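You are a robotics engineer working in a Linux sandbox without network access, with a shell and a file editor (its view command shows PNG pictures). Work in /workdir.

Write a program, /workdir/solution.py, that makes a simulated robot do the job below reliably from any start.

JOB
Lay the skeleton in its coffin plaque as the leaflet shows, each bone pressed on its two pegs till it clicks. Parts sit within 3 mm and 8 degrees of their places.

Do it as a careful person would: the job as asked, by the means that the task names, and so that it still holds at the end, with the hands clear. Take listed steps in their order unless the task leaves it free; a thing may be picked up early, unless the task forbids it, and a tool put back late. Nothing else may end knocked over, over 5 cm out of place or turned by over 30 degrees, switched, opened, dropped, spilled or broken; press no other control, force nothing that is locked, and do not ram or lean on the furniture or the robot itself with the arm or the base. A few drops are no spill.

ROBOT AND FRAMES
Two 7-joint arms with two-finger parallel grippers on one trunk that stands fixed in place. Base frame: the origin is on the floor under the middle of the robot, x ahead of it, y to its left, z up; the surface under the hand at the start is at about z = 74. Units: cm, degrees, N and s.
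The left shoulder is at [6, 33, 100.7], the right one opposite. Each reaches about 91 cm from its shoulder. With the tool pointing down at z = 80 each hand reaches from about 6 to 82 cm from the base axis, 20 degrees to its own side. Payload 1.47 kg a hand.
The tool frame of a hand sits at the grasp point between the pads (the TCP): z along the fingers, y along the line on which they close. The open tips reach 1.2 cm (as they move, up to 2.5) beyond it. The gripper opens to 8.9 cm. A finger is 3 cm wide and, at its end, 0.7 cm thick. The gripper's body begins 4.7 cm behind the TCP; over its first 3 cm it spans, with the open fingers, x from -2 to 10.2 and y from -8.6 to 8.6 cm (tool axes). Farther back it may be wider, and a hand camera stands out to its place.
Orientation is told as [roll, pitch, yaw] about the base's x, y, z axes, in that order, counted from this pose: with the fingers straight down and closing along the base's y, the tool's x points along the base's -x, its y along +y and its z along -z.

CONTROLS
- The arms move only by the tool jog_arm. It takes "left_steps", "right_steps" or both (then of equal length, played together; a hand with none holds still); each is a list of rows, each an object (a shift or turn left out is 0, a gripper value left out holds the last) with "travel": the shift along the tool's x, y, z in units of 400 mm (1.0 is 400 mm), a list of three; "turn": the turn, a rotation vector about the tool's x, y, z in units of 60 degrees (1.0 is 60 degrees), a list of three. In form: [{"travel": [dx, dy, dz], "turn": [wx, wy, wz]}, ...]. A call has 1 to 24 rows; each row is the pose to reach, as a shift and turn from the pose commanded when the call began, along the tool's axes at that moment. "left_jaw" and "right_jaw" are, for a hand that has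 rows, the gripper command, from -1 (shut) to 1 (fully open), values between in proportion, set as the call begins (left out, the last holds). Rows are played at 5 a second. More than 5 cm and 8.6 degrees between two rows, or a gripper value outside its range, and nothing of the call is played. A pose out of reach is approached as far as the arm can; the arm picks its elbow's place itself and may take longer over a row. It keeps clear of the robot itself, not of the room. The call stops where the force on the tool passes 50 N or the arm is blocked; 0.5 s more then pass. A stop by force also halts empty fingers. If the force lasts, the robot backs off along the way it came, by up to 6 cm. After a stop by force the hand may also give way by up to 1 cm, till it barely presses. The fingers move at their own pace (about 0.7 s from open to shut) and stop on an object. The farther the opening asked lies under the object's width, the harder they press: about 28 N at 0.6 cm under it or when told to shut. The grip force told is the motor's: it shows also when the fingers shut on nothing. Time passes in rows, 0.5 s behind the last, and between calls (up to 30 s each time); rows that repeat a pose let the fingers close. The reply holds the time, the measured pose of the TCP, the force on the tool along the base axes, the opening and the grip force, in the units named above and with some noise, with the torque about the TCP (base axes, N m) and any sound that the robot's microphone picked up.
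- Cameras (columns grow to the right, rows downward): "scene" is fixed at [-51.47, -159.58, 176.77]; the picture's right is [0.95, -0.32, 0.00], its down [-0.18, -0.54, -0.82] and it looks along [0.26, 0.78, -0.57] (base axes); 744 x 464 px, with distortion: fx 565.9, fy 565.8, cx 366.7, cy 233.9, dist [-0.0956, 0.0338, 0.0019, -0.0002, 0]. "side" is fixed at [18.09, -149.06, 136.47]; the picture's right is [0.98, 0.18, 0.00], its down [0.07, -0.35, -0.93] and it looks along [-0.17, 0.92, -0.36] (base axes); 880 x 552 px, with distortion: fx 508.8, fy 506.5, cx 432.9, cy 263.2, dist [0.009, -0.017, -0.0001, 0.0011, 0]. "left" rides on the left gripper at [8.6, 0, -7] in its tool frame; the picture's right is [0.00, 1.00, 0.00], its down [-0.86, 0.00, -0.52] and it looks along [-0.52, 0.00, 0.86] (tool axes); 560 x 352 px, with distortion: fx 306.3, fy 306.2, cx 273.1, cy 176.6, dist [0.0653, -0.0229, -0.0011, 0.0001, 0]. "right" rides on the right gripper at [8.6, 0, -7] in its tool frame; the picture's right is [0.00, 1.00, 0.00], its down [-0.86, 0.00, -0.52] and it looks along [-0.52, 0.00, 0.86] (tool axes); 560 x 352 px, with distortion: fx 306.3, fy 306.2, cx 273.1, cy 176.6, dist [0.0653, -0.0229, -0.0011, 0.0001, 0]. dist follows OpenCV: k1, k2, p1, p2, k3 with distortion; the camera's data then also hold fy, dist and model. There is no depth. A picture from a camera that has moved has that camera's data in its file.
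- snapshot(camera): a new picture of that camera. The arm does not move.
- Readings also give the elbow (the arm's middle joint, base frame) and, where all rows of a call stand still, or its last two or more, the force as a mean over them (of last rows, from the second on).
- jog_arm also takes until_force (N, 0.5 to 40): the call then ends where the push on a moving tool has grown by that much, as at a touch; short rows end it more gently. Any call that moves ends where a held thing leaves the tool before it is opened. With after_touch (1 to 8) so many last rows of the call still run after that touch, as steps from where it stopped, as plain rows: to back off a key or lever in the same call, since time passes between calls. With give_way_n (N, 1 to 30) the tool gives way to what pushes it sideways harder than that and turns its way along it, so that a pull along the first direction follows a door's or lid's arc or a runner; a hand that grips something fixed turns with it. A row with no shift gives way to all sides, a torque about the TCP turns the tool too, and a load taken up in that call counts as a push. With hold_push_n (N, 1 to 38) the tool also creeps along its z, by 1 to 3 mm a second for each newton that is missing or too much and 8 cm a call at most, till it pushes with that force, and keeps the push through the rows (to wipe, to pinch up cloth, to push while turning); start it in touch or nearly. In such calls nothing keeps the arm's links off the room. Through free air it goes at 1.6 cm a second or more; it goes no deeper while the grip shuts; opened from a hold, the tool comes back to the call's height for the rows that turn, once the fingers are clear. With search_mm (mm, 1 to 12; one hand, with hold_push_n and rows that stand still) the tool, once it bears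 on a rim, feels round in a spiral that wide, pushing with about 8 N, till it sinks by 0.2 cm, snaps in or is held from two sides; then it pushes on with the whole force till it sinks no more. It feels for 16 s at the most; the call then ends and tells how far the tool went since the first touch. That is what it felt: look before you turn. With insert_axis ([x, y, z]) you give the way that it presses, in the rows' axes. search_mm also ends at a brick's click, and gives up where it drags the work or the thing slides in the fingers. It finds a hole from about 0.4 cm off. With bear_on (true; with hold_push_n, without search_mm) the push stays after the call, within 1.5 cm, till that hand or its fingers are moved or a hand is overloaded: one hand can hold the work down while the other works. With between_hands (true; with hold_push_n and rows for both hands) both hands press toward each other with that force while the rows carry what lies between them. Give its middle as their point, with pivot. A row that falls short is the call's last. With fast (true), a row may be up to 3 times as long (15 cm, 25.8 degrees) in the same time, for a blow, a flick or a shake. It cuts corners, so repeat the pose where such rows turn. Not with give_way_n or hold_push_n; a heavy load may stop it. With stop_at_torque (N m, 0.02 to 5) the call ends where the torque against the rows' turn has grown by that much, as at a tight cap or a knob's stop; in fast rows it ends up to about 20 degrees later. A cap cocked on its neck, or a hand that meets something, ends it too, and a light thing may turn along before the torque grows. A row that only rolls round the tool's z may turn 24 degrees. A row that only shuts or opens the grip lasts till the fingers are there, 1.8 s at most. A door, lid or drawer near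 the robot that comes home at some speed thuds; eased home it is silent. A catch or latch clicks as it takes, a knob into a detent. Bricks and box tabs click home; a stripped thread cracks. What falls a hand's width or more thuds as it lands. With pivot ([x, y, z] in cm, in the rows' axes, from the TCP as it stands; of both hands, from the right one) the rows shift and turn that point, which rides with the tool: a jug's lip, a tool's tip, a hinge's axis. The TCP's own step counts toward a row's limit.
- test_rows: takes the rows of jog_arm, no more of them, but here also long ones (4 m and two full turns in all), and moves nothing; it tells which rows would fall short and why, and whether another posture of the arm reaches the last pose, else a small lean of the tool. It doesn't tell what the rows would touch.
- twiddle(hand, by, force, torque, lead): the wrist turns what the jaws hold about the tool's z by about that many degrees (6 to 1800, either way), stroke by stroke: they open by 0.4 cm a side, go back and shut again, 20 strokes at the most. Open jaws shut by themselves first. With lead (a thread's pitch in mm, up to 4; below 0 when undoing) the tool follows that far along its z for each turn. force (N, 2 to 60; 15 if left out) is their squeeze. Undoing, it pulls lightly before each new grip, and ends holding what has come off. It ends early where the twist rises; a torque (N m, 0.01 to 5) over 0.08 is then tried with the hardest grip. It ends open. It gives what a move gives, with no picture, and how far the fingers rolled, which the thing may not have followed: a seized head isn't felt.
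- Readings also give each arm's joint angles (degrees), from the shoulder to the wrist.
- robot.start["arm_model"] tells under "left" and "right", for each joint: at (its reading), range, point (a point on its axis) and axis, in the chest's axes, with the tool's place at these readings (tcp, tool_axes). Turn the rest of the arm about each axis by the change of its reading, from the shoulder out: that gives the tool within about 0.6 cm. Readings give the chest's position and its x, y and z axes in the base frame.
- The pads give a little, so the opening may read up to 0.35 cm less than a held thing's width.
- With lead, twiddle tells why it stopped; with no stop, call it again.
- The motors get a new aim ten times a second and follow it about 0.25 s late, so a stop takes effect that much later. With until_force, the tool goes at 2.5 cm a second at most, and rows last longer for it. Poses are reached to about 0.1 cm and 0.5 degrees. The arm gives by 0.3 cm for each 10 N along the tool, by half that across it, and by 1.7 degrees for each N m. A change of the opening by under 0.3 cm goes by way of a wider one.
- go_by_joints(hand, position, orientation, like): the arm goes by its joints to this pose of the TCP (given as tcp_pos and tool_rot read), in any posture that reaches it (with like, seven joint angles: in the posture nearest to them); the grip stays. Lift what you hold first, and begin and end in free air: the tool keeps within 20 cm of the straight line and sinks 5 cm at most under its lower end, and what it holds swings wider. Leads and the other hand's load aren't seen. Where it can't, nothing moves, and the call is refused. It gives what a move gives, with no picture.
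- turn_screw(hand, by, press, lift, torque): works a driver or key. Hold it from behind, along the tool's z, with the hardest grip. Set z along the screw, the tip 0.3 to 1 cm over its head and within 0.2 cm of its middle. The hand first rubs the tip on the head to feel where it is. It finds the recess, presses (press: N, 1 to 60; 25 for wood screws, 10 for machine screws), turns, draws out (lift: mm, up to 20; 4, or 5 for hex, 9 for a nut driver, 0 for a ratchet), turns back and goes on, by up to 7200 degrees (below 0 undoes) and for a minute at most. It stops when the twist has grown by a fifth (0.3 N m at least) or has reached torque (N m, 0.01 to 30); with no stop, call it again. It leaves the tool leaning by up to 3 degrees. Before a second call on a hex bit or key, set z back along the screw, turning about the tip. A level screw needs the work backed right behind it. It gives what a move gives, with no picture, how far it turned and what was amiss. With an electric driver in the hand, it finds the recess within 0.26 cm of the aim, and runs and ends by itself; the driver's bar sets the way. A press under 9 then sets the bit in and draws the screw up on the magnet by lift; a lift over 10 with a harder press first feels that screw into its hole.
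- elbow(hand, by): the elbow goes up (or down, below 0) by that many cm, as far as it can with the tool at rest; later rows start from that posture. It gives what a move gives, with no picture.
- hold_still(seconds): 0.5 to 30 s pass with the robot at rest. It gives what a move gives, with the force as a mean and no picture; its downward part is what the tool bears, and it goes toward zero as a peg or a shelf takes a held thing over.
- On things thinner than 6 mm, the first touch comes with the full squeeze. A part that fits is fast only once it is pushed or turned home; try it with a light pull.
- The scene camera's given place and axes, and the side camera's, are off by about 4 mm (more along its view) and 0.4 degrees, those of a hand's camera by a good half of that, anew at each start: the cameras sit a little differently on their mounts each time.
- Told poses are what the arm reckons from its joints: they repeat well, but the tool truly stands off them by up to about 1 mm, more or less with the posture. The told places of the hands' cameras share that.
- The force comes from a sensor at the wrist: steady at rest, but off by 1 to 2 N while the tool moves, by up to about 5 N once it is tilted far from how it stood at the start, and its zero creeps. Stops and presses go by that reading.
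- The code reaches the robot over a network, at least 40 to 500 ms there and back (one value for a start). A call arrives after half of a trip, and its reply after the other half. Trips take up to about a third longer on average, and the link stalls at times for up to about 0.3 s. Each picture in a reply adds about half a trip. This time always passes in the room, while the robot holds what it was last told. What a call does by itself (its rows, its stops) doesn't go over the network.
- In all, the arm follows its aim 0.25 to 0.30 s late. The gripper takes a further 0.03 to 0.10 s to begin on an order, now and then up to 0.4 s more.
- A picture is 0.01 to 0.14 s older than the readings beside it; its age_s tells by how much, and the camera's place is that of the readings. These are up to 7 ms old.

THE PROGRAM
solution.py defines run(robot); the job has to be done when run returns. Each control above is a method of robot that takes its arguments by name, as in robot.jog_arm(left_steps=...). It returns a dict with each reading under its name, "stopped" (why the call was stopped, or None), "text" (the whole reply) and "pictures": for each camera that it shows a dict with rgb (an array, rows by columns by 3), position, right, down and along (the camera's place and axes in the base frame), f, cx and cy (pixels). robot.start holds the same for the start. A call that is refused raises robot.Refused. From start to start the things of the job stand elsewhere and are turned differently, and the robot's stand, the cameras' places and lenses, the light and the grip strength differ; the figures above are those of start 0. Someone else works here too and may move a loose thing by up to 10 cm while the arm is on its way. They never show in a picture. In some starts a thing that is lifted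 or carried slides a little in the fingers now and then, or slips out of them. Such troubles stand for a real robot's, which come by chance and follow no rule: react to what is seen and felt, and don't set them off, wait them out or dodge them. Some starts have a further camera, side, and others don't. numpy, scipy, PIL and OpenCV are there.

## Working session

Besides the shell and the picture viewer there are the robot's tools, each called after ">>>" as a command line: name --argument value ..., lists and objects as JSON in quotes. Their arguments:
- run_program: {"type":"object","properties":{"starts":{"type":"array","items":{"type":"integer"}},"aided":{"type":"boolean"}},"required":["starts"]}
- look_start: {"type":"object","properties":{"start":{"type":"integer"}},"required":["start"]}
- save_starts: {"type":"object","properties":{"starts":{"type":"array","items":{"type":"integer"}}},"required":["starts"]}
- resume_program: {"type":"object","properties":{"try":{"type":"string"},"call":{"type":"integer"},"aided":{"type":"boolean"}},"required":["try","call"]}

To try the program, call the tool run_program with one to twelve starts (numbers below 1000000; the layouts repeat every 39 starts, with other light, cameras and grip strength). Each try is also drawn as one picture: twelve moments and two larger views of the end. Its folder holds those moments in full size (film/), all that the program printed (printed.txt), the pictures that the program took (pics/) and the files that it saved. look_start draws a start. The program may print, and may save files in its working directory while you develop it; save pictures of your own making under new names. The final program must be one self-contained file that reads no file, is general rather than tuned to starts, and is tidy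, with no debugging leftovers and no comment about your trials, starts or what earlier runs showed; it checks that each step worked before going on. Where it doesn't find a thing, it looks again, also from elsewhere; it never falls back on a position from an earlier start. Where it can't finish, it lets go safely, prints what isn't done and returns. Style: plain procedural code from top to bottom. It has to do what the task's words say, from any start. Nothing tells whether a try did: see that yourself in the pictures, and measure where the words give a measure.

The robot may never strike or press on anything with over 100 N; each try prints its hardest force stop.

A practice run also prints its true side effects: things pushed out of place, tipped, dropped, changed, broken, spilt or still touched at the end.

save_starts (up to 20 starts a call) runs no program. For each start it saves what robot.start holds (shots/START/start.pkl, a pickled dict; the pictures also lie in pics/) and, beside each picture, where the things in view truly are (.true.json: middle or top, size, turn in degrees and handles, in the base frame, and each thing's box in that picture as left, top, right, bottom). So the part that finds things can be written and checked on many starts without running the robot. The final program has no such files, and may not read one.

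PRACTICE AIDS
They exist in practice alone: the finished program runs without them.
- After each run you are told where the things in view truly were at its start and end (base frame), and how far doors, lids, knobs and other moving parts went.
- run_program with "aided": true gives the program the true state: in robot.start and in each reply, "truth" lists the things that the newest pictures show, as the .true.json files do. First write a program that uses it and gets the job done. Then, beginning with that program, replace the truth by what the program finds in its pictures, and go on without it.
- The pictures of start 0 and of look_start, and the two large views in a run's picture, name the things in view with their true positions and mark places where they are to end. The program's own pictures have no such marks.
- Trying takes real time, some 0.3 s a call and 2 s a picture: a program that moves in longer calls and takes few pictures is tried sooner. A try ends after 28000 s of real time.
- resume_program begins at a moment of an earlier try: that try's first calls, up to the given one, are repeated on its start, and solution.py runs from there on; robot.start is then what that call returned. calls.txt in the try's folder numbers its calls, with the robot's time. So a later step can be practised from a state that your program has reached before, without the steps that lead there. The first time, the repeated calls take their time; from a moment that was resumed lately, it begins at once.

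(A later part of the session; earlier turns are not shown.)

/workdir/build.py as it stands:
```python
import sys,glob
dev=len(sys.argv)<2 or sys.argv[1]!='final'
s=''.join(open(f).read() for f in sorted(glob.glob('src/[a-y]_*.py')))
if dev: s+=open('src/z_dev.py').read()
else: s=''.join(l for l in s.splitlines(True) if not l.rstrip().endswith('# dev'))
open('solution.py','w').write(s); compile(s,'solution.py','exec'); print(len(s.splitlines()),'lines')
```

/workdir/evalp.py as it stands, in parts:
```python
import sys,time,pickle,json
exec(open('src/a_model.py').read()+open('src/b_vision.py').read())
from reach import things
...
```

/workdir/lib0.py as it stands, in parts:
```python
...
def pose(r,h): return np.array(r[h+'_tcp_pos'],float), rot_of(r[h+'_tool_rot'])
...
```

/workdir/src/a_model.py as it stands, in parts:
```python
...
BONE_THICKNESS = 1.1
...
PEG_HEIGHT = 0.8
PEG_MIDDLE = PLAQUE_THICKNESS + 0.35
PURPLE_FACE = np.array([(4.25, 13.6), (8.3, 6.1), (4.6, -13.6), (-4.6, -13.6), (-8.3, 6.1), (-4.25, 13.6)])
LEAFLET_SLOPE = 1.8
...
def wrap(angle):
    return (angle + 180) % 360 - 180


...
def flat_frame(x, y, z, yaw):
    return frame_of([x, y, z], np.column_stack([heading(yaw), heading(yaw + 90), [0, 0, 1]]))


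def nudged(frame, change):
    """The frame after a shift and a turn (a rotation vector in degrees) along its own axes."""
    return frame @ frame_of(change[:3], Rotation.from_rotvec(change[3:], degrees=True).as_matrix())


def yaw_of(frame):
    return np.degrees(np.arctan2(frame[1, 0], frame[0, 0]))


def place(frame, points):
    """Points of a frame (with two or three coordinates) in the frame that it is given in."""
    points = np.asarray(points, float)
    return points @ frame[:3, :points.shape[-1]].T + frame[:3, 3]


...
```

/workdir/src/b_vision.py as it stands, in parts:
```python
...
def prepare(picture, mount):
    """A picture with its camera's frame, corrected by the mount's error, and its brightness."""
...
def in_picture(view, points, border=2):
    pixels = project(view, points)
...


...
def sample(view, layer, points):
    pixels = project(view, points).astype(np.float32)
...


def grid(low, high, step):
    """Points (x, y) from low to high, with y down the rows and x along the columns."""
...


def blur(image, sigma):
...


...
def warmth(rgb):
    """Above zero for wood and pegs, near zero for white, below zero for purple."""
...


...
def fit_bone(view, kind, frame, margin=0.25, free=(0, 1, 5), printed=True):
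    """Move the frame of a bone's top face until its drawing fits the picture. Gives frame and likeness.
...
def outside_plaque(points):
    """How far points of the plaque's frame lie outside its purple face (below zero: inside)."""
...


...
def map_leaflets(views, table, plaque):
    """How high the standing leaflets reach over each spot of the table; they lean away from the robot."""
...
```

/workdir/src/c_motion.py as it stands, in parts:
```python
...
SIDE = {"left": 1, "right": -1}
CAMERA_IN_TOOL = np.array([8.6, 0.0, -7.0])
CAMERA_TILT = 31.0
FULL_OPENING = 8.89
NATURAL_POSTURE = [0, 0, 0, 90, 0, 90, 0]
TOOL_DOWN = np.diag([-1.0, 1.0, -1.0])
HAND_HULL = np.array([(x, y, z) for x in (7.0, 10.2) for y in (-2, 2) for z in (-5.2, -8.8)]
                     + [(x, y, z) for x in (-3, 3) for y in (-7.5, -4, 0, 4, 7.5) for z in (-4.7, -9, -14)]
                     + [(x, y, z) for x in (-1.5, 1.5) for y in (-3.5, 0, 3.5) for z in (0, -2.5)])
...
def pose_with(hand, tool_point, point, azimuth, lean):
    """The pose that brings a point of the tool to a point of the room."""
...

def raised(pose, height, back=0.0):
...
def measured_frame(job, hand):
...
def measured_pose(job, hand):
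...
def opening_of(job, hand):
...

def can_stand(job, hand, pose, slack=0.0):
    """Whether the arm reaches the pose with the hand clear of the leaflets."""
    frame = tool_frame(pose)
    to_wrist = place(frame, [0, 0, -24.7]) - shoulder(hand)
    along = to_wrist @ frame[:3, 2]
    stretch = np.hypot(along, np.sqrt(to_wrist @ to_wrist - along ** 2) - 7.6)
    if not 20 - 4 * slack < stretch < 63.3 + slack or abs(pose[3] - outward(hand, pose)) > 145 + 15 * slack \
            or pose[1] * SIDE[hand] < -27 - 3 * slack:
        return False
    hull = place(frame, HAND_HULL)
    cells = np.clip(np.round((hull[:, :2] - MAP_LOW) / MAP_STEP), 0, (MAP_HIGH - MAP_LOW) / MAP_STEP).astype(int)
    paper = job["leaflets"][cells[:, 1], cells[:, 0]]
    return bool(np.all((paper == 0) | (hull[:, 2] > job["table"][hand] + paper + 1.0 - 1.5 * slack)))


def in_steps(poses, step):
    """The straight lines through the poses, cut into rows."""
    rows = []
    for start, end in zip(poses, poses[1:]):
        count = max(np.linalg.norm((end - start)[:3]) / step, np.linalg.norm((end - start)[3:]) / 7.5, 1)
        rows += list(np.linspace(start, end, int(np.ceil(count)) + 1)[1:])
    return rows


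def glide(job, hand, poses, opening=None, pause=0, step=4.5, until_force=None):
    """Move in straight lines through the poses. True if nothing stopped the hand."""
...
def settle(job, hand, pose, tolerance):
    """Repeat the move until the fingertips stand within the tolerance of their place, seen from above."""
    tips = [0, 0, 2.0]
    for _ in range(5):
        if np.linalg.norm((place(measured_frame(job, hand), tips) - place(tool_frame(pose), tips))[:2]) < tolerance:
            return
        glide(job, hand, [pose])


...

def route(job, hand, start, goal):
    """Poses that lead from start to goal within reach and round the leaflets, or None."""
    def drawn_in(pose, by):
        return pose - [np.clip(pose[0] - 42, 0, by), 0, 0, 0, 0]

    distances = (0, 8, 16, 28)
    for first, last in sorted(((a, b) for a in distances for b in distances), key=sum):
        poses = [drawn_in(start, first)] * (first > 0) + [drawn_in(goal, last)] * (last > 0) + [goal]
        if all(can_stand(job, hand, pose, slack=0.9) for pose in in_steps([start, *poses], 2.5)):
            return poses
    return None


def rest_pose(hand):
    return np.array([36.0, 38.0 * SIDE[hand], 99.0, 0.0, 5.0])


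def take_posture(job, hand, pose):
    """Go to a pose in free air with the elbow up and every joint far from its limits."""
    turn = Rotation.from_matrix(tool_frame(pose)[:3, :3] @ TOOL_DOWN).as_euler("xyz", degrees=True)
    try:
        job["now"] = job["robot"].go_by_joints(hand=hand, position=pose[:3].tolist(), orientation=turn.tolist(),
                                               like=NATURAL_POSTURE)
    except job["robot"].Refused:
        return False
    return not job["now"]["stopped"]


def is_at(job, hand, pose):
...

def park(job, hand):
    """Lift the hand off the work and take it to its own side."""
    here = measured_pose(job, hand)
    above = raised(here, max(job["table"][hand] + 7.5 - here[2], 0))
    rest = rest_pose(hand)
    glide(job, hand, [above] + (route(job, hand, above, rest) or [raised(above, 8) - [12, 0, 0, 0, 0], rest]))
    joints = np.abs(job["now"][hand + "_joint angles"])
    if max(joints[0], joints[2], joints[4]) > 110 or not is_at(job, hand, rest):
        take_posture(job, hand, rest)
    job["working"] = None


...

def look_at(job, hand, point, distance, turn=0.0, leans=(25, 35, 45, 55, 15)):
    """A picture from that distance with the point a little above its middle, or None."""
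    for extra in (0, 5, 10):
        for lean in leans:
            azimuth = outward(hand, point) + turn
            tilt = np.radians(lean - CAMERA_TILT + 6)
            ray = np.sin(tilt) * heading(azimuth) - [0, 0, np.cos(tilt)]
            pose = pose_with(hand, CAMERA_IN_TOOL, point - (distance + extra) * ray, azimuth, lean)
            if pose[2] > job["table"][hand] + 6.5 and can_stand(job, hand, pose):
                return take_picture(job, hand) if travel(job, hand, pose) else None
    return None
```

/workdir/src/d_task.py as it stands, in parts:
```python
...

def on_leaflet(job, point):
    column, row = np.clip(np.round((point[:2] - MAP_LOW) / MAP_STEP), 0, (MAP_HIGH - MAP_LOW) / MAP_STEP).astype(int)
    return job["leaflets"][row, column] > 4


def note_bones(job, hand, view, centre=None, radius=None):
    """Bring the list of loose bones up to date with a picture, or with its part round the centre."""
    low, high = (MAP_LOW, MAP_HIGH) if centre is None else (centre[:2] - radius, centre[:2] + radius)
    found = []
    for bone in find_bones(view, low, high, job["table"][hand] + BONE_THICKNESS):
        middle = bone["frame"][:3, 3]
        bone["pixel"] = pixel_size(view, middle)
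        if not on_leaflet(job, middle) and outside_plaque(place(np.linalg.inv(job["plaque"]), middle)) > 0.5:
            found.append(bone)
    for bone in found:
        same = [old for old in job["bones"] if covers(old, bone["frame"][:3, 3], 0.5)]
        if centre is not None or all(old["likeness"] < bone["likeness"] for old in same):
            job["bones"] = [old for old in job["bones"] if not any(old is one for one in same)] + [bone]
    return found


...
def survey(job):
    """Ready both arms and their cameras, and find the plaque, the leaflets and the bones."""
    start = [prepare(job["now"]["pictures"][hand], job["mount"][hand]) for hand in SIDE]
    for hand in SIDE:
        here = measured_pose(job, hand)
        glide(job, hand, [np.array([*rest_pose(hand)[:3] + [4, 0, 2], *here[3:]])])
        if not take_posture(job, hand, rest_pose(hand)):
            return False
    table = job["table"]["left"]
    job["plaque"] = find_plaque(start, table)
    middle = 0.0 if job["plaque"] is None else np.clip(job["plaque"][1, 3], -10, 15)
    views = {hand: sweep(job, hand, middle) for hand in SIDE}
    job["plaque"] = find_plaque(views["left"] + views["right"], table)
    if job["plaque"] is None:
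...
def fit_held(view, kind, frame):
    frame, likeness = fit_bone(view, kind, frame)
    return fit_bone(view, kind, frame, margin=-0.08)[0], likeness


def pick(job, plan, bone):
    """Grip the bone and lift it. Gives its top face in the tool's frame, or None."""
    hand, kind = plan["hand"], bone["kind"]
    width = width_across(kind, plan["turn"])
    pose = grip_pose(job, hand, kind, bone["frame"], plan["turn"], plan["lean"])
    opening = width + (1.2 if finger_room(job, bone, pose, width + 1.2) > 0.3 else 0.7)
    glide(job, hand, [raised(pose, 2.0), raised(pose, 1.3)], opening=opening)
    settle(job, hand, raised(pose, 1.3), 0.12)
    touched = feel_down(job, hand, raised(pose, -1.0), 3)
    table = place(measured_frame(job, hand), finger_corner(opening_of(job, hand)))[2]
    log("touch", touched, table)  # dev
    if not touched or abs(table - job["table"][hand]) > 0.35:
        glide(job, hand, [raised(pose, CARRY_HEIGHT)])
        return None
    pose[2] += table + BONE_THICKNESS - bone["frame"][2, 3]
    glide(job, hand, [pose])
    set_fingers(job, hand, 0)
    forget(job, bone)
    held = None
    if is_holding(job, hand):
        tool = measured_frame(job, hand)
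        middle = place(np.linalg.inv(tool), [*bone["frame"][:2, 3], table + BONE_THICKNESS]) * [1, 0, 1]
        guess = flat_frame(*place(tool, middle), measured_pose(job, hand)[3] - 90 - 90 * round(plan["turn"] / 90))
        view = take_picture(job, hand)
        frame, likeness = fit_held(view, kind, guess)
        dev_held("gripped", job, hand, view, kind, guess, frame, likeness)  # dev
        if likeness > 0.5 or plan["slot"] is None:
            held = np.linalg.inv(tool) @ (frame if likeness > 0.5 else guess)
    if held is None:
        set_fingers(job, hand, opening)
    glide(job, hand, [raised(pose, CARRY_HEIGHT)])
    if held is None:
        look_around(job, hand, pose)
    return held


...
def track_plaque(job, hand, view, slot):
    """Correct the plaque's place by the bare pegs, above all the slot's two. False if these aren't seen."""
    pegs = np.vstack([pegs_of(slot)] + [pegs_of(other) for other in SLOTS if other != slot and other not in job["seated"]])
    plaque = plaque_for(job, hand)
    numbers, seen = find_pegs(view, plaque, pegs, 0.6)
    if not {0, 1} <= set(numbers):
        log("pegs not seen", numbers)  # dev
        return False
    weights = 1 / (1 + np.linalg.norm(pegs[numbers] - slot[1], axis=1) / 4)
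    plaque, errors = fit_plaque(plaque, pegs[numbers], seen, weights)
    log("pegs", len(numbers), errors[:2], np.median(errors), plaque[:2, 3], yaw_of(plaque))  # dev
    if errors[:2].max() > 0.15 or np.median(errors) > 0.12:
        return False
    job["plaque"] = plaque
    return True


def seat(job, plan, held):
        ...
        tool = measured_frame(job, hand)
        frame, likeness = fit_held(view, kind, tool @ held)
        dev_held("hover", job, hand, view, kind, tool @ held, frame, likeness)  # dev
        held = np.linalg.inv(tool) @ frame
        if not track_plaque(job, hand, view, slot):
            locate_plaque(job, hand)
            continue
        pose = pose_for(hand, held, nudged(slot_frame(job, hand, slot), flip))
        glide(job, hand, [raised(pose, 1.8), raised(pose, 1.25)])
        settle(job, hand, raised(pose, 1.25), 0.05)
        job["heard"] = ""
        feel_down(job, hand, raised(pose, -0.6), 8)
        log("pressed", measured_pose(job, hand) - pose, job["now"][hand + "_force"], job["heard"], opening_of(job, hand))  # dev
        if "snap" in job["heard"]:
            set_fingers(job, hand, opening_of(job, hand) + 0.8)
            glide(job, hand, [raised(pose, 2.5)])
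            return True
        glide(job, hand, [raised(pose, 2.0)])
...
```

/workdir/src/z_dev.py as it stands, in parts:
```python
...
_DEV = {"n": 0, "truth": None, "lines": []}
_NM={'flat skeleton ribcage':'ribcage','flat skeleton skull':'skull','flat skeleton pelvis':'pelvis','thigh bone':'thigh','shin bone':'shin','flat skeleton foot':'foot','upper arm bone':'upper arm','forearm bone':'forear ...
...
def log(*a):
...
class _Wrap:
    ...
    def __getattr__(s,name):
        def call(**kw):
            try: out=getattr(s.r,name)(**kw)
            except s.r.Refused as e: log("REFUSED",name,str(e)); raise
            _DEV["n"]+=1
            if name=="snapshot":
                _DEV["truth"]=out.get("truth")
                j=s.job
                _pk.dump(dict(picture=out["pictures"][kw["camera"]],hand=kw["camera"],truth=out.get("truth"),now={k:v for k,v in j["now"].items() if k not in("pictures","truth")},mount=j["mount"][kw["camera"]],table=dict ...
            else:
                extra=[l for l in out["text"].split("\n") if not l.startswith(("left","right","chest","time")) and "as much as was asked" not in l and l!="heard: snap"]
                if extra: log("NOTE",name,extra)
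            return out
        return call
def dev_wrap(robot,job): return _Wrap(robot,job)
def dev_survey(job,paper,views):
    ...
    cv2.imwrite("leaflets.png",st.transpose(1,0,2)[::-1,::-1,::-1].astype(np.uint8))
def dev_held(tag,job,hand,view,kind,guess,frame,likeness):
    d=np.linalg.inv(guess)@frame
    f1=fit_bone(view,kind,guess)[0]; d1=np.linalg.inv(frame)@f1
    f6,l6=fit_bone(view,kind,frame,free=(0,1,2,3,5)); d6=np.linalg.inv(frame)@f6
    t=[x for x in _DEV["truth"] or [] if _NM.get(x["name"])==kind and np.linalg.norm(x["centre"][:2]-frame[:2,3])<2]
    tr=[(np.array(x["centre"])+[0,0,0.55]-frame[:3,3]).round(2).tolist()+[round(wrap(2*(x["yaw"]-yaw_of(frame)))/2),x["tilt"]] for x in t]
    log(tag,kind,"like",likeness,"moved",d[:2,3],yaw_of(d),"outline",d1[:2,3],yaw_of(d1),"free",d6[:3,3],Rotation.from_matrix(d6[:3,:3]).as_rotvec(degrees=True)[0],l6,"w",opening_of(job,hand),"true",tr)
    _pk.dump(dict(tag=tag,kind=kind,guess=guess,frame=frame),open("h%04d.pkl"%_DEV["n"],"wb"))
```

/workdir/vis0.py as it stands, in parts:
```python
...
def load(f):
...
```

View /workdir/v/chairs.png

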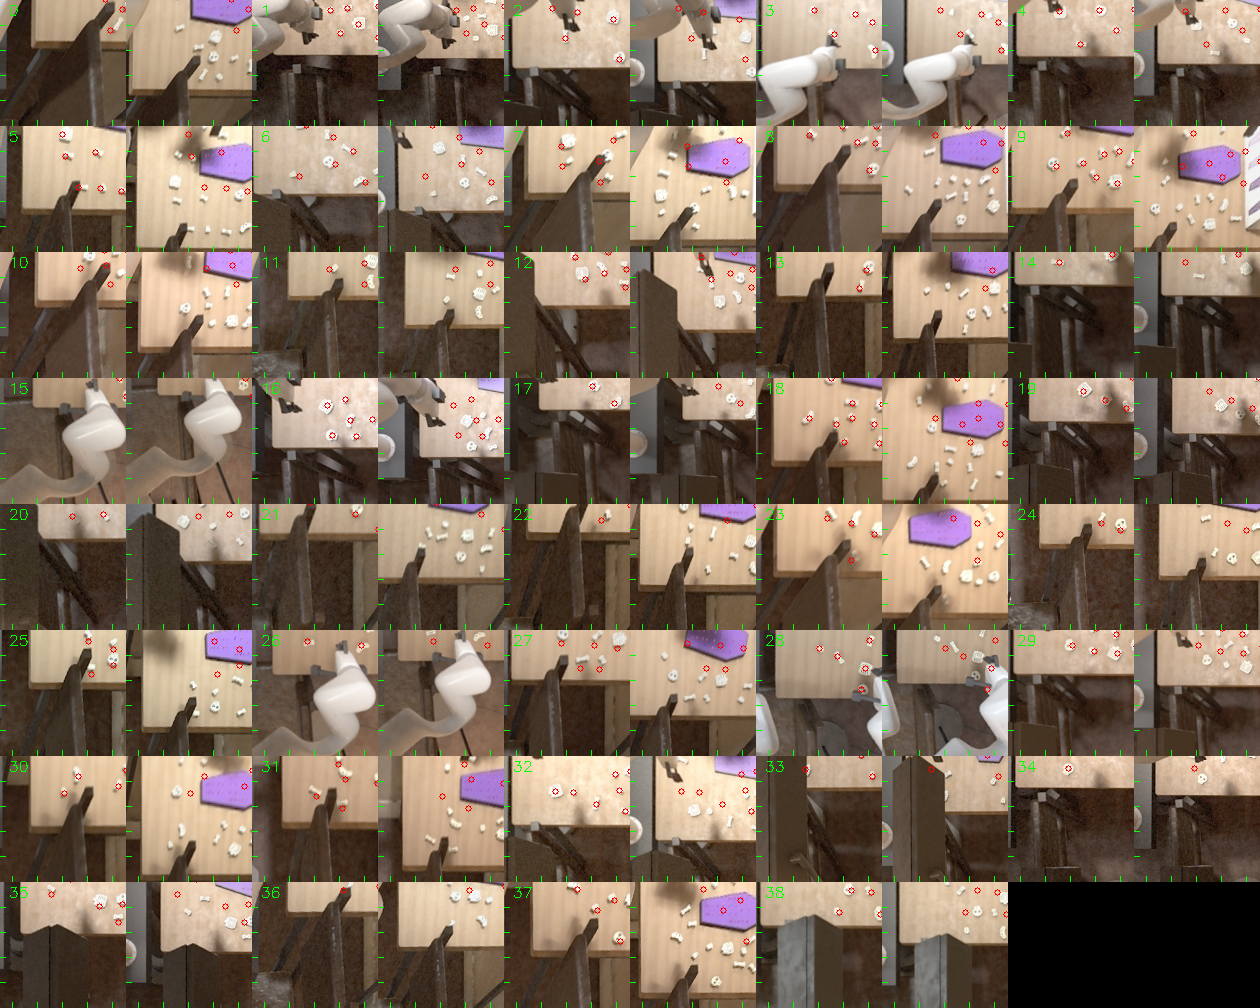

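```bash
cd /workdir && ls -l --time-style=full-iso runs/008_start0/{v0006.pkl,v0451.pkl,film.png,log.txt} | awk '{print $7,$9}'; du -sh runs; df -h . | tail -1; cat > evalheld.py <<'E'
import pickle,glob,sys,numpy as np,importlib,solution as S
from scipy.spatial.transform import Rotation
for R in sys.argv[1:]:
  ref=None
  for f in sorted(glob.glob(R+'/h0*.pkl')):
    h=pickle.load(open(f,'rb')); d=pickle.load(open(f.replace('/h0','/v0'),'rb')); v=S.prepare(d['picture'],d['mount'])
    out=[]
    for m in (-0.08,-0.15):
        fr,l=S.fit_bone(v,h['kind'],h['guess'],margin=m); dd=np.linalg.inv(h['guess'])@fr
        out.append('%.2f %5.2f %5.2f %5.1f'%(l,dd[0,3],dd[1,3],S.yaw_of(dd)))
    f6,l6=S.fit_bone(v,h['kind'],fr,margin=-0.08,free=(0,1,2,3,5)); dd=np.linalg.inv(fr)@f6
    job={'now':d['now']}; held=np.linalg.inv(S.measured_frame(job,d['hand']))@fr
    cam=np.linalg.inv(v['frame'])@fr
    if h['tag']=='gripped': ref=cam
    rel=np.linalg.inv(ref)@cam
    print(f[-8:-4],h['tag'][:4],h['kind'][:6].ljust(6),' | '.join(out),'| free',dd[1:3,3].round(2),Rotation.from_matrix(dd[:3,:3]).as_rotvec(degrees=True)[0].round(1),round(l6,2),'| camrel',rel[:3,3].round(2),round(S.yaw_of(rel),1),'held',held[:3,3].round(2))
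E
python3 evalheld.py runs/008_start0 | grep -v "^0[23][0-9][0-9] hove upper"
```

```text
00:00:00.000000000 runs/008_start0/film.png
09:07:58.899137598 runs/008_start0/log.txt
08:51:51.093265342 runs/008_start0/v0006.pkl
09:07:53.244557724 runs/008_start0/v0451.pkl
194M	runs
/dev/vda        252G  1.8G   80G   3% /
0060 grip ribcag 0.91 -0.02 -0.08   0.2 | 0.91 -0.02 -0.08   0.2 | free [0.18 0.26] -0.0 0.95 | camrel [0. 0. 0.] 0.0 held [-0.99 -0.02  1.52]
0063 hove ribcag 0.94 -0.15  0.07   0.0 | 0.94 -0.15  0.07   0.0 | free [0.09 0.14] -0.2 0.96 | camrel [-0.    0.07  0.11] 0.0 held [-0.92 -0.16  1.53]
0079 grip skull  0.92 -0.03 -0.01   0.1 | 0.92 -0.03 -0.01   0.1 | free [0.06 0.1 ] -0.9 0.93 | camrel [0. 0. 0.] 0.0 held [-0.99 -0.03  1.63]
0082 hove skull  0.93  0.04 -0.04   0.0 | 0.94  0.04 -0.04   0.0 | free [0.08 0.14] -0.7 0.95 | camrel [-0.   -0.02 -0.04] 0.0 held [-1.03  0.01  1.62]
0096 grip pelvis 0.97  0.03 -0.00  -0.0 | 0.97  0.03 -0.00  -0.0 | free [0. 0.] 0.0 0.97 | camrel [0. 0. 0.] -0.0 held [-0.38 -0.03  1.77]
0110 grip pelvis 0.90 -0.05 -0.04  -0.2 | 0.91 -0.06 -0.04  -0.2 | free [0.04 0.05] -3.1 0.92 | camrel [ 0. -0. -0.] -0.0 held [-1.   -0.06  1.43]
0113 hove pelvis 0.95  0.05  0.03   0.1 | 0.95  0.04  0.03   0.1 | free [0.05 0.07] -1.7 0.96 | camrel [-0.01  0.01  0.02] 0.1 held [-0.96 -0.01  1.43]
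0124 grip thigh  0.84 -0.02 -0.03  -0.0 | 0.87 -0.02 -0.02  -0.1 | free [ 0.91 -1.5 ] 17.6 0.88 | camrel [ 0. -0.  0.] 0.0 held [0.03 0.02 1.89]
0127 hove thigh  0.87  0.07  0.01   0.2 | 0.90  0.07  0.01   0.2 | free [ 0.83 -1.34] 14.8 0.9 | camrel [ 0.    0.   -0.02] 0.2 held [ 0.02 -0.05  1.89]
0163 grip thigh  0.80  0.08 -0.01   0.0 | 0.82  0.08 -0.01   0.0 | free [ 0.49 -0.78] 6.4 0.82 | camrel [0. 0. 0.] -0.0 held [ 0.06 -0.08  1.93]
0166 hove thigh  0.87 -0.06  0.07   0.1 | 0.89 -0.06  0.07   0.0 | free [ 0.45 -0.74] 6.7 0.88 | camrel [-0.01  0.01 -0.03] 0.1 held [-0.01 -0.02  1.92]
0177 grip shin   0.90  0.03 -0.02  -0.8 | 0.91  0.03 -0.02  -0.9 | free [-0.07  0.11] -0.3 0.9 | camrel [ 0. -0.  0.] -0.0 held [ 0.18 -0.03  1.97]
0180 hove shin   0.93 -0.02  0.01  -0.1 | 0.93 -0.02  0.01  -0.1 | free [-0.08  0.12] -0.2 0.93 | camrel [-0.01  0.03 -0.04] -0.1 held [ 0.17 -0.01  1.97]
0193 grip shin   0.89  0.09 -0.00   0.5 | 0.89  0.09 -0.00   0.4 | free [-0.  0.] 0.3 0.89 | camrel [ 0. -0.  0.] 0.0 held [ 0.22 -0.09  1.85]
0196 hove shin   0.92 -0.04  0.01   0.2 | 0.93 -0.04  0.01   0.3 | free [-0.03  0.04] 0.5 0.93 | camrel [ 0.    0.01 -0.01] 0.2 held [ 0.21 -0.04  1.85]
0210 grip foot   0.88 -0.03  0.03   0.7 | 0.89 -0.03  0.03   0.7 | free [-0.17 -0.27] -2.9 0.88 | camrel [0. 0. 0.] 0.0 held [ 0.3  -0.03  1.99]
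0213 hove foot   0.95  0.01  0.02  -0.2 | 0.96  0.01  0.02  -0.2 | free [-0.03 -0.05] -1.4 0.96 | camrel [-0.01 -0.02 -0.03] -0.3 held [ 0.31 -0.02  1.99]
0225 grip foot   0.87 -0.02 -0.01  -0.2 | 0.88 -0.02 -0.01  -0.2 | free [0.03 0.06] -2.0 0.88 | camrel [0. 0. 0.] -0.0 held [ 0.19 -0.02  2.01]
0228 hove foot   0.84  0.12 -0.03   0.5 | 0.86  0.12 -0.03   0.2 | free [-0.27 -0.43] -4.5 0.85 | camrel [-0.    0.01 -0.  ] 0.3 held [0.16 0.11 2.  ]
0243 grip upper  0.87  0.02  0.11  -0.0 | 0.89  0.02  0.11   0.0 | free [ 0.54 -0.84] 11.1 0.89 | camrel [ 0. -0.  0.] 0.0 held [ 0.02 -0.02  1.95]
0258 grip upper  0.85  0.01 -0.00  -0.0 | 0.86  0.01 -0.00  -0.1 | free [ 0.05 -0.08] 2.7 0.86 | camrel [-0.  0.  0.] -0.0 held [ 0.14 -0.01  1.99]
0287 grip upper  0.96 -0.01  0.07  -0.3 | 0.96 -0.01  0.07  -0.4 | free [ 0.12 -0.2 ] 3.4 0.97 | camrel [-0.  0.  0.] 0.0 held [0.04 0.01 1.97]
0316 grip upper  0.97  0.02  0.04   0.2 | 0.97  0.02  0.04   0.2 | free [ 0.09 -0.14] 2.0 0.97 | camrel [0. 0. 0.] -0.0 held [ 0.04 -0.02  1.91]
0345 grip upper  0.96 -0.01 -0.00  -0.1 | 0.96 -0.01 -0.00  -0.1 | free [ 0.06 -0.11] 2.4 0.97 | camrel [0. 0. 0.] -0.0 held [0.1  0.01 1.99]
0374 grip upper  0.97  0.03  0.04  -0.1 | 0.97  0.03  0.04  -0.1 | free [ 0.09 -0.15] 2.1 0.97 | camrel [-0.  0.  0.] -0.0 held [ 0.09 -0.03  1.95]
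0399 grip forear 0.85  0.01  0.01   0.1 | 0.86  0.01  0.01   0.1 | free [ 0.13 -0.19] 3.1 0.85 | camrel [0. 0. 0.] -0.0 held [-0.12 -0.01  1.93]
0402 hove forear 0.92 -0.01 -0.01  -0.3 | 0.94 -0.01 -0.01  -0.3 | free [ 0.05 -0.08] 2.0 0.93 | camrel [ 0.    0.04 -0.04] -0.2 held [-0.11  0.01  1.93]
0414 grip forear 0.91  0.08  0.02   0.2 | 0.91  0.08  0.02  -0.1 | free [ 0.21 -0.32] 4.2 0.91 | camrel [ 0. -0.  0.] -0.0 held [-0.05 -0.08  1.81]
0417 hove forear 0.90  0.03 -0.01   0.5 | 0.90  0.02 -0.01   0.4 | free [ 0.23 -0.35] 4.0 0.9 | camrel [-0.01 -0.05  0.06] 0.3 held [-0.04 -0.1   1.82]
0433 grip hand   0.66 -0.01 -0.02   0.5 | 0.68 -0.01 -0.02   0.5 | free [0.03 0.05] 1.2 0.66 | camrel [-0.  0. -0.] -0.0 held [-0.11 -0.01  1.88]
0436 hove hand   0.83 -0.09 -0.13   0.2 | 0.84 -0.09 -0.13   0.5 | free [0.01 0.02] 0.4 0.83 | camrel [0.   0.01 0.  ] -0.0 held [-0.24 -0.11  1.85]
0448 grip hand   0.85  0.01  0.03  -0.1 | 0.87  0.01  0.03  -0.1 | free [0.08 0.12] 1.5 0.86 | camrel [0. 0. 0.] -0.0 held [-0.    0.01  1.89]
0451 hove hand   0.90 -0.08 -0.04   0.2 | 0.91 -0.08 -0.04   0.2 | free [0.07 0.12] -0.0 0.9 | camrel [-0.   -0.01 -0.  ] 0.1 held [-0.04 -0.07  1.89]
```

```bash
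cd /workdir && python3 - <<'E'
import pickle,numpy as np,solution as S
rows=[]
for s in range(39):
    d=pickle.load(open(f'shots/{s}/start.pkl','rb'))
    job={'now':d}
    o=[]
    for h in ('left','right'):
        v=S.prepare(d['pictures'][h],np.zeros(6)); c=np.linalg.inv(S.measured_frame(job,h))@v['told']
        o+= [*d[h+'_tcp_pos'],*d[h+'_tool_rot'],*c[:3,3],np.degrees(np.arctan2(-c[0,2],c[2,2])),v['focal'][0]]
    rows.append(o)
r=np.array(rows); np.set_printoptions(suppress=True,precision=2,linewidth=200)
print(r.min(0));print(r.max(0))
E
grep -n "leaflets" src/*.py | cut -c1-140
```

```text
[ 36.38   4.58  97.66  -0.2   -0.1   -0.1    8.52  -0.04  -7.11  30.99 306.3   36.25 -32.98  97.7   -0.4   -0.1   -0.3    8.5   -0.08  -7.06  31.06 306.3 ]
[ 59.85  32.77 108.65   0.1    0.1    0.1    8.7    0.06  -7.04  31.25 306.3   54.31  -2.5  108.5    0.3    0.1    0.1    8.64   0.09  -7.    31.24 306.3 ]
src/b_vision.py:305:# --------------------------------------------------------------------------- finding the leaflets
src/b_vision.py:310:def map_leaflets(views, table, plaque):
src/b_vision.py:311:    """How high the standing leaflets reach over each spot of the table; they lean away from the robot."""
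src/c_motion.py:65:    """Whether the arm reaches the pose with the hand clear of the leaflets."""
src/c_motion.py:75:    paper = job["leaflets"][cells[:, 1], cells[:, 0]]
src/c_motion.py:126:    """Poses that lead from start to goal within reach and round the leaflets, or None."""
src/d_task.py:87:    return job["leaflets"][row, column] > 4
src/d_task.py:111:    """Ready both arms and their cameras, and find the plaque, the leaflets and the bones."""
src/d_task.py:128:    paper = map_leaflets(start + views["left"] + views["right"], table, job["plaque"])
src/d_task.py:129:    job["leaflets"] = ndimage.maximum_filter(paper, 5)
src/d_task.py:451:           "leaflets": np.zeros(grid(MAP_LOW, MAP_HIGH, MAP_STEP).shape[:2]),
src/z_dev.py:36:    cv2.imwrite("leaflets.png",st.transpose(1,0,2)[::-1,::-1,::-1].astype(np.uint8))
```

```bash
cd /workdir && python3 - <<'E'
import pickle,glob,numpy as np,solution as S
np.set_printoptions(suppress=True,precision=3,linewidth=200)
o=[]
for s in range(39):
    d=pickle.load(open(f'shots/{s}/start.pkl','rb'))
    for h in ('left','right'):
        v=S.prepare(d['pictures'][h],np.zeros(6)); c=np.linalg.inv(S.measured_frame({'now':d},h))@v['told']
        o.append([*c[:3,3],np.degrees(np.arctan2(-c[0,2],c[2,2])),np.degrees(c[1,2]),np.degrees(c[0,0])])
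o=np.array(o);print(o.mean(0),o.std(0))
o=[]
for f in sorted(glob.glob('runs/008_start0/v0*.pkl')):
    d=pickle.load(open(f,'rb'));h=d['hand']
    v=S.prepare(d['picture'],np.zeros(6)); c=np.linalg.inv(S.measured_frame(d,h))@v['told']
    o.append([*c[:3,3],np.degrees(np.arctan2(-c[0,2],c[2,2])),np.degrees(c[1,2]),np.degrees(c[0,0]),len(glob.glob(f.replace('/v0','/h0')))and pickle.load(open(f.replace('/v0','/h0'),'rb'))['tag']=='gripped'])
o=np.array(o);print(o.mean(0),o.std(0)); g=o[o[:,6]>0]; print(g.mean(0),g.std(0))
print(d['picture'].keys(), d['picture']['position'],d['picture']['right'],d['now']['left_tcp_pos'],d['now']['left_tool_rot'])
E
```

```text
[ 8.568  0.004 -7.052 31.143 -0.002 -0.007] [0.038 0.033 0.027 0.049 0.049 0.064]
[ 8.576 -0.004 -7.06  31.139 -0.009  0.04   0.179] [0.046 0.049 0.053 0.068 0.053 0.06  0.383]
[ 8.571 -0.018 -7.061 31.129  0.004  0.051  1.   ] [0.024 0.028 0.023 0.034 0.043 0.031 0.   ]
dict_keys(['position', 'right', 'down', 'along', 'f', 'cx', 'cy', 'fy', 'dist', 'model', 'age_s', 'rgb']) [68.82 15.33 88.49] [ 0.01  -1.    -0.002] [61.6, 15.22, 80.04] [-0.1, 10.0, -179.5]
```

```bash
cd /workdir && cp -r src src_v1 && python3 - <<'E'
import re
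def sub(f,a,b,n=1):
    s=open(f).read(); assert s.count(a)>=1,(f,a); open(f,'w').write(s.replace(a,b) if n==0 else s.replace(a,b,n))
A,B,C,D,Z=['src/'+x for x in('a_model.py','b_vision.py','c_motion.py','d_task.py','z_dev.py')]
sub(A,'PLAQUE_THICKNESS + 0.35','PLAQUE_THICKNESS + 0.44')
s=open(B).read()
i=s.index('# --------------------------------------------------------------------------- finding the leaflets')
s=s[:i]+'''# ------------------------------------------------------------------- finding what is in the way

MAP_LOW, MAP_HIGH, MAP_STEP = np.array([10.0, -70.0]), np.array([110.0, 70.0]), 0.5
CHAIR_HEIGHT, CHAIR_REACH = 18.0, 53.0


def map_obstacles(views, table, plaque):
    """How high things reach over each spot: the leaflets, which lean away from the robot, and the
    back of the chair, which stands by the near half of the table's right edge."""
    points = place(flat_frame(0, 0, table, 0), grid(MAP_LOW, MAP_HIGH, MAP_STEP))
    from_plaque = outside_plaque(place(np.linalg.inv(plaque), points))
    paper, wood = np.zeros((2,) + from_plaque.shape, bool)
    for view in views:
        rgb = sample(view, blur(view["rgb"], 1.0), points)
        seen = in_picture(view, points) & (from_plaque > 1.5)
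        table_top = seen & (from_plaque < 22) & (warmth(rgb) > 0.2)
        if table_top.sum() < 400:
            continue
        green = np.percentile(rgb[table_top][:, 1], 70)
        usual = np.median(warmth(rgb[table_top & (rgb[..., 1] > 0.8 * green)]))
        paper |= seen & (warmth(rgb) < 0.45 * usual) & (rgb[..., 1] > 0.9 * green)
        wood |= seen & (warmth(rgb) > 0.75 * usual) & (rgb[..., 1] > 0.6 * green)
    labels, _ = ndimage.label(ndimage.binary_closing(paper & ~wood))
    sheets = np.zeros(paper.shape, np.uint8)
    for label, (rows, columns) in enumerate(ndimage.find_objects(labels), 1):
        cells = np.argwhere(labels == label)[:, ::-1].astype(np.int32)
        if (rows.stop - rows.start) * MAP_STEP > 9 and points[0, columns.stop - 1, 0] > plaque[0, 3] + 12:
            cv2.fillConvexPoly(sheets, cv2.convexHull(cells), 1)
    behind = np.maximum.accumulate(sheets, axis=1) & ~ndimage.binary_opening(wood, iterations=2)
    heights = ndimage.maximum_filter(np.minimum(LEAFLET_SLOPE * MAP_STEP * np.cumsum(behind, axis=1), 30) * behind, 5)
    share = wood[:, np.abs(points[0, :, 0] - 55) < 20].mean(1)
    y = points[:, 0, 1]
    edge = y[(share < 0.35) & (y < plaque[1, 3] - 20)].max(initial=MAP_LOW[1])
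    heights[(points[..., 1] < edge - 2) & (points[..., 0] < CHAIR_REACH)] = CHAIR_HEIGHT
    return heights, edge
'''
open(B,'w').write(s)
sub(C,'CAMERA_IN_TOOL = np.array([8.6, 0.0, -7.0])\nCAMERA_TILT = 31.0','CAMERA_TILT = 31.14\nCAMERA_IN_TOOL = nudged(flat_frame(8.57, 0, -7.055, 90), [0, 0, 0, -CAMERA_TILT, 0, 0])')
sub(C,'NATURAL_POSTURE = [0, 0, 0, 90, 0, 90, 0]','ELBOW_OUT = [-70, 25, 70, 130, -20, 50, 0]')
sub(C,'like=NATURAL_POSTURE','like=ELBOW_OUT')
sub(C,'pose_with(hand, CAMERA_IN_TOOL,','pose_with(hand, CAMERA_IN_TOOL[:3, 3],')
sub(D,'pose_with(hand, CAMERA_IN_TOOL,','pose_with(hand, CAMERA_IN_TOOL[:3, 3],')
sub(C,'with the hand clear of the leaflets','with the hand clear of the leaflets and the chair')
s=open(C).read()
i=s.index('    hull = place(frame, HAND_HULL)'); j=s.index('def in_steps')
s=s[:i]+'''    hull = place(frame, HAND_HULL)
    heights = obstacle_height(job, hull)
    return bool(np.all((heights == 0) | (hull[:, 2] > job["table"][hand] + heights + 1.0 - 1.5 * slack)))


'''+s[j:]
s=s.replace('def can_stand(','''def obstacle_height(job, points):
    cells = np.clip(np.round((points[..., :2] - MAP_LOW) / MAP_STEP), 0, (MAP_HIGH - MAP_LOW) / MAP_STEP).astype(int)
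    return job["obstacles"][cells[..., 1], cells[..., 0]]


def can_stand(''')
i=s.index('def route('); j=s.index('def take_posture')
s=s[:i]+'''def route(job, hand, start, goal):
    """Poses that lead from start to goal within reach and round the obstacles, or None."""
    def beside(pose, inward, upward):
        aside = pose + [-np.clip(pose[0] - 42, 0, inward), 0, upward * max(job["table"][hand] + 22 - pose[2], 0), 0, 0]
        return [aside] if inward or upward else []

    ways = [(inward, upward) for inward in (0, 8, 16, 28) for upward in (0, 1)]
    for first, last in sorted(((a, b) for a in ways for b in ways), key=lambda pair: np.sum(np.multiply(pair, [1, 10]))):
        poses = beside(start, *first) + beside(goal, *last) + [goal]
        if all(can_stand(job, hand, pose, slack=0.9) for pose in in_steps([start, *poses], 2.5)):
            return poses
    return None


def rest_pose(hand):
    return np.array([40.0, 42.0 * SIDE[hand], 100.0, 0.0, 5.0])


'''+s[j:]
i=s.index('def park('); j=s.index('def look_at(')
s=s[:i]+'''def is_twisted(job, hand, limit):
    return np.abs(job["now"][hand + "_joint angles"])[[0, 2, 4]].max() > limit


def park(job, hand):
    """Lift the hand off the work and take it to its own side."""
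    here = measured_pose(job, hand)
    above = raised(here, max(job["table"][hand] + 7.5 - here[2], 0))
    rest = rest_pose(hand)
    high = np.array([min(here[0], 55), here[1], rest[2], here[3], here[4]])
    glide(job, hand, [above] + (route(job, hand, above, rest) or [high, rest]))
    if is_twisted(job, hand, 125) or job["now"][hand + "_joint angles"][1] < 0 or not is_at(job, hand, rest):
        log("posture", hand, job["now"][hand + "_joint angles"])  # dev
        take_posture(job, hand, rest)
    job["working"] = None


def travel(job, hand, goal, opening=None):
    """Go to a pose over the table, after the other arm has made room. True on arrival."""
    if job["working"] not in (None, hand):
        park(job, job["working"])
    for attempt in range(3):
        job["working"] = hand
        poses = route(job, hand, measured_pose(job, hand), goal)
        before = opening_of(job, hand)
        if poses:
            glide(job, hand, poses, opening=opening, pause=2)
            if is_at(job, hand, goal) and not is_twisted(job, hand, 155):
                return True
        log("travel short", hand, attempt, goal, poses is not None, measured_pose(job, hand), job["now"]["stopped"], job["now"][hand + "_joint angles"])  # dev
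        if opening is None and opening_of(job, hand) < before - 0.5:
            return False
        if attempt == 1 or not poses or is_twisted(job, hand, 155):
            park(job, hand)
    return False


def take_picture(job, hand):
    """A picture by the hand's camera, with the tool's frame at that moment."""
    view = prepare(job["robot"].snapshot(camera=hand)["pictures"][hand], job["mount"][hand])
    return dict(view, tool=view["told"] @ np.linalg.inv(CAMERA_IN_TOOL))


'''+s[j:]
open(C,'w').write(s)
s=open(D).read()
i=s.index('def on_leaflet'); j=s.index('def note_bones')
s=s[:i]+s[j:]
s=s.replace('not on_leaflet(job, middle) and','obstacle_height(job, middle) <= 4 and')
s=s.replace('''    paper = map_leaflets(start + views["left"] + views["right"], table, job["plaque"])
    job["leaflets"] = ndimage.maximum_filter(paper, 5)
    dev_survey(job, paper,''','''    job["obstacles"], job["edge"] = map_obstacles(start + views["left"] + views["right"], table, job["plaque"])
    dev_survey(job, job["obstacles"],''')
s=s.replace('"leaflets": np.zeros','"obstacles": np.zeros')
s=s.replace('[*rest_pose(hand)[:3] + [4, 0, 2], *here[3:]]','[*rest_pose(hand)[:3], *here[3:]]')
s=s.replace('''    frame, likeness = fit_bone(view, kind, frame)
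    return fit_bone(view, kind, frame, margin=-0.08)[0], likeness''','''    """Fit a held bone by its holes and its print alone; its outline is lost in the hand's shadow."""
    return max((fit_bone(view, kind, nudged(frame, [0, shift, 0, 0, 0, 0]), margin=-0.12) for shift in (0, -0.25, 0.25)),
               key=lambda fit: fit[1])''')
s=s.replace('''        tool = measured_frame(job, hand)
        middle = place(np.linalg.inv(tool), [*bone["frame"][:2, 3], table + BONE_THICKNESS]) * [1, 0, 1]
        guess = flat_frame(*place(tool, middle), measured_pose(job, hand)[3] - 90 - 90 * round(plan["turn"] / 90))
        view = take_picture(job, hand)
''','''        view = take_picture(job, hand)
        tool = view["tool"]
        middle = place(np.linalg.inv(tool), [*bone["frame"][:2, 3], table + BONE_THICKNESS]) * [1, 0, 1]
        guess = flat_frame(*place(tool, middle), measured_pose(job, hand)[3] - 90 - 90 * round(plan["turn"] / 90))
''')
s=s.replace('''        view = take_picture(job, hand)
        tool = measured_frame(job, hand)
        frame, likeness = fit_held(view, kind, tool @ held)''','''        view = take_picture(job, hand)
        tool = view["tool"]
        frame, likeness = fit_held(view, kind, tool @ held)''')
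s=s.replace('''    if errors[:2].max() > 0.15 or np.median(errors) > 0.12:''','''    if errors[:2].max() > 0.15 or np.median(errors * weights) > 0.1:''')
s=s.replace('''        glide(job, hand, [raised(pose, 1.8), raised(pose, 1.25)])
        settle(job, hand, raised(pose, 1.25), 0.05)''','''        glide(job, hand, [raised(pose, 1.8), raised(pose, 1.25)], pause=2)
        settle(job, hand, raised(pose, 1.25), 0.06)''')
s=s.replace('''[raised(pose, 2.0), raised(pose, 1.3)], opening=opening)''','''[raised(pose, 2.0), raised(pose, 1.3)], opening=opening, pause=1)''')
open(D,'w').write(s)
sub(C,'''            return
        glide(job, hand, [pose])''','''            return
        glide(job, hand, [pose], pause=1)''')
s=open(Z).read()
i=s.index('def dev_held')
s=s[:i]+'''def dev_held(tag,job,hand,view,kind,guess,frame,likeness):
    d=np.linalg.inv(guess)@frame
    t=[x for x in _DEV["truth"] or [] if _NM.get(x["name"])==kind and np.linalg.norm(x["centre"][:2]-frame[:2,3])<3]
    tr=[(np.array(x["centre"])+[0,0,0.55]-frame[:3,3]).round(2).tolist()+[round(wrap(2*(x["yaw"]-yaw_of(frame)))/2),x["tilt"]] for x in t]
    log(tag,kind,"like",likeness,"moved",d[:2,3],yaw_of(d),"w",opening_of(job,hand),"true",tr)
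    _pk.dump(dict(tag=tag,kind=kind,guess=guess,frame=frame),open("h%04d.pkl"%_DEV["n"],"wb"))
'''
s=s.replace('''    cv2.imwrite("leaflets.png"''','''    log("edge",job["edge"]); cv2.imwrite("leaflets.png"''')
s=s.replace('''                if extra: log("NOTE",name,extra)''','''                if extra: log("NOTE",name,extra)
                with open("trace.txt","a") as f: f.write("%d %s t=%s %s\\n"%(_DEV["n"],name,out["time"]," | ".join("%s %s %s w=%s F=%s q=%s"%(h[0],out[h+"_tcp_pos"],out[h+"_tool_rot"],out[h+"_gripper_width"],out[h+"_force"],np.round(out[h+"_joint angles"]).astype(int).tolist()) for h in SIDE if h+"_steps" in kw or kw.get("hand")==h))+" "+str(out["stopped"] or "")+" "+str(out.get("heard") or ""))''')
s=s.replace('''q=%s"%(h[0]''','''q=%s"%(h[0]''').replace('''%s\\n"%(_DEV["n"],name,out["time"]''','''%s"%(_DEV["n"],name,out["time"]''').replace('''str(out.get("heard") or ""))''','''str(out.get("heard") or "")+"\\n")''')
open(Z,'w').write(s)
E
python3 build.py && python3 - <<'E'
import solution as S,numpy as np,pickle
print(S.CAMERA_IN_TOOL.round(3))
R='runs/008_start0/'
vs=[S.prepare(pickle.load(open(R+'v%04d.pkl'%n,'rb'))['picture'],np.zeros(6)) for n in (6,8,10,13,15,17)]
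print(S.map_obstacles(vs,74,S.flat_frame(67.9,9.9,74,-89))[1])
E
```

```text
1179 lines
[[ 0.    -0.856 -0.517  8.57 ]
 [ 1.     0.     0.     0.   ]
 [ 0.    -0.517  0.856 -7.055]
 [ 0.     0.     0.     1.   ]]
-19.5
```

```bash
cd /workdir && python3 - <<'E'
import solution as S,numpy as np,pickle,cv2
R='runs/008_start0/'
vs=[S.prepare(pickle.load(open(R+'v%04d.pkl'%n,'rb'))['picture'],np.zeros(6)) for n in (13,15,17)]
pts=S.place(S.flat_frame(0,0,74,0),S.grid(S.MAP_LOW,S.MAP_HIGH,.5))
ims=[np.where(S.in_picture(v,pts)[...,None],S.sample(v,v['rgb'],pts),0) for v in vs]
cv2.imwrite('v/e.png',cv2.resize(np.hstack(ims)[::-1,:,::-1].astype(np.uint8),None,fx=2,fy=2))
E
```

```text
(no output)
```

View /workdir/v/e.png

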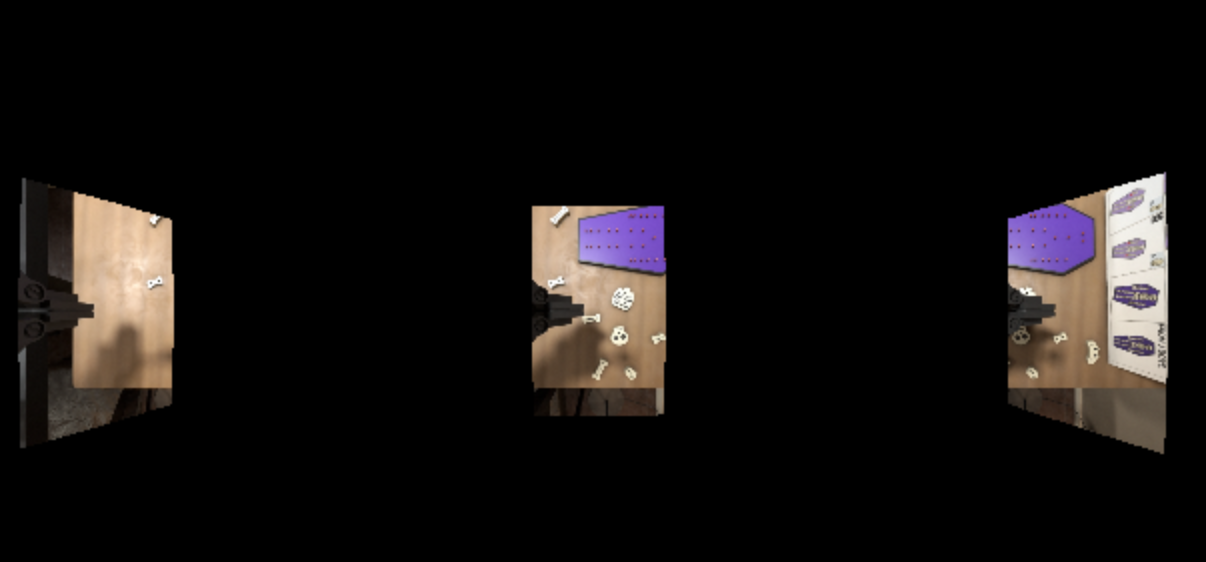

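```bash
cd /workdir && python3 - <<'E'
f='src/b_vision.py'; s=open(f).read()
i=s.index('    share = wood[:'); 
s=s[:i]+'''    heights[(points[..., 1] < find_edge(views, table, plaque) - 2) & (points[..., 0] < CHAIR_REACH)] = CHAIR_HEIGHT
    return heights
'''
s=s.replace('def map_obstacles(','''def find_edge(views, table, plaque):
    """The y of the table's right edge: the straight line at which the picture turns dark."""
    points = place(flat_frame(0, 0, table, 0), grid((32, MAP_LOW[1]), (78, plaque[1, 3] - 20), MAP_STEP))
    light = np.max([sample(view, view["light"], points) * in_picture(view, points) for view in views], axis=0)
    steps = np.median((light[2:] - light[:-2]) * (light[:-2] > 0), axis=1)
    return points[1 + steps.argmax() if steps.max() > 0.25 else (light.min(1) > 0).argmax(), 0, 1]


def map_obstacles(''')
open(f,'w').write(s)
f='src/d_task.py'; s=open(f).read(); s=s.replace('job["obstacles"], job["edge"] =','job["obstacles"] ='); open(f,'w').write(s)
f='src/z_dev.py'; s=open(f).read(); s=s.replace('job["edge"]','find_edge(views,74,job["plaque"])'); open(f,'w').write(s)
E
python3 build.py && python3 - <<'E'
import solution as S,numpy as np,pickle
R='runs/008_start0/'
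vs=[S.prepare(pickle.load(open(R+'v%04d.pkl'%n,'rb'))['picture'],np.zeros(6)) for n in (6,8,10,13,15,17)]
print(S.find_edge(vs,74,S.flat_frame(67.9,9.9,74,-89)))
E
```

```text
1184 lines
-26.5
```

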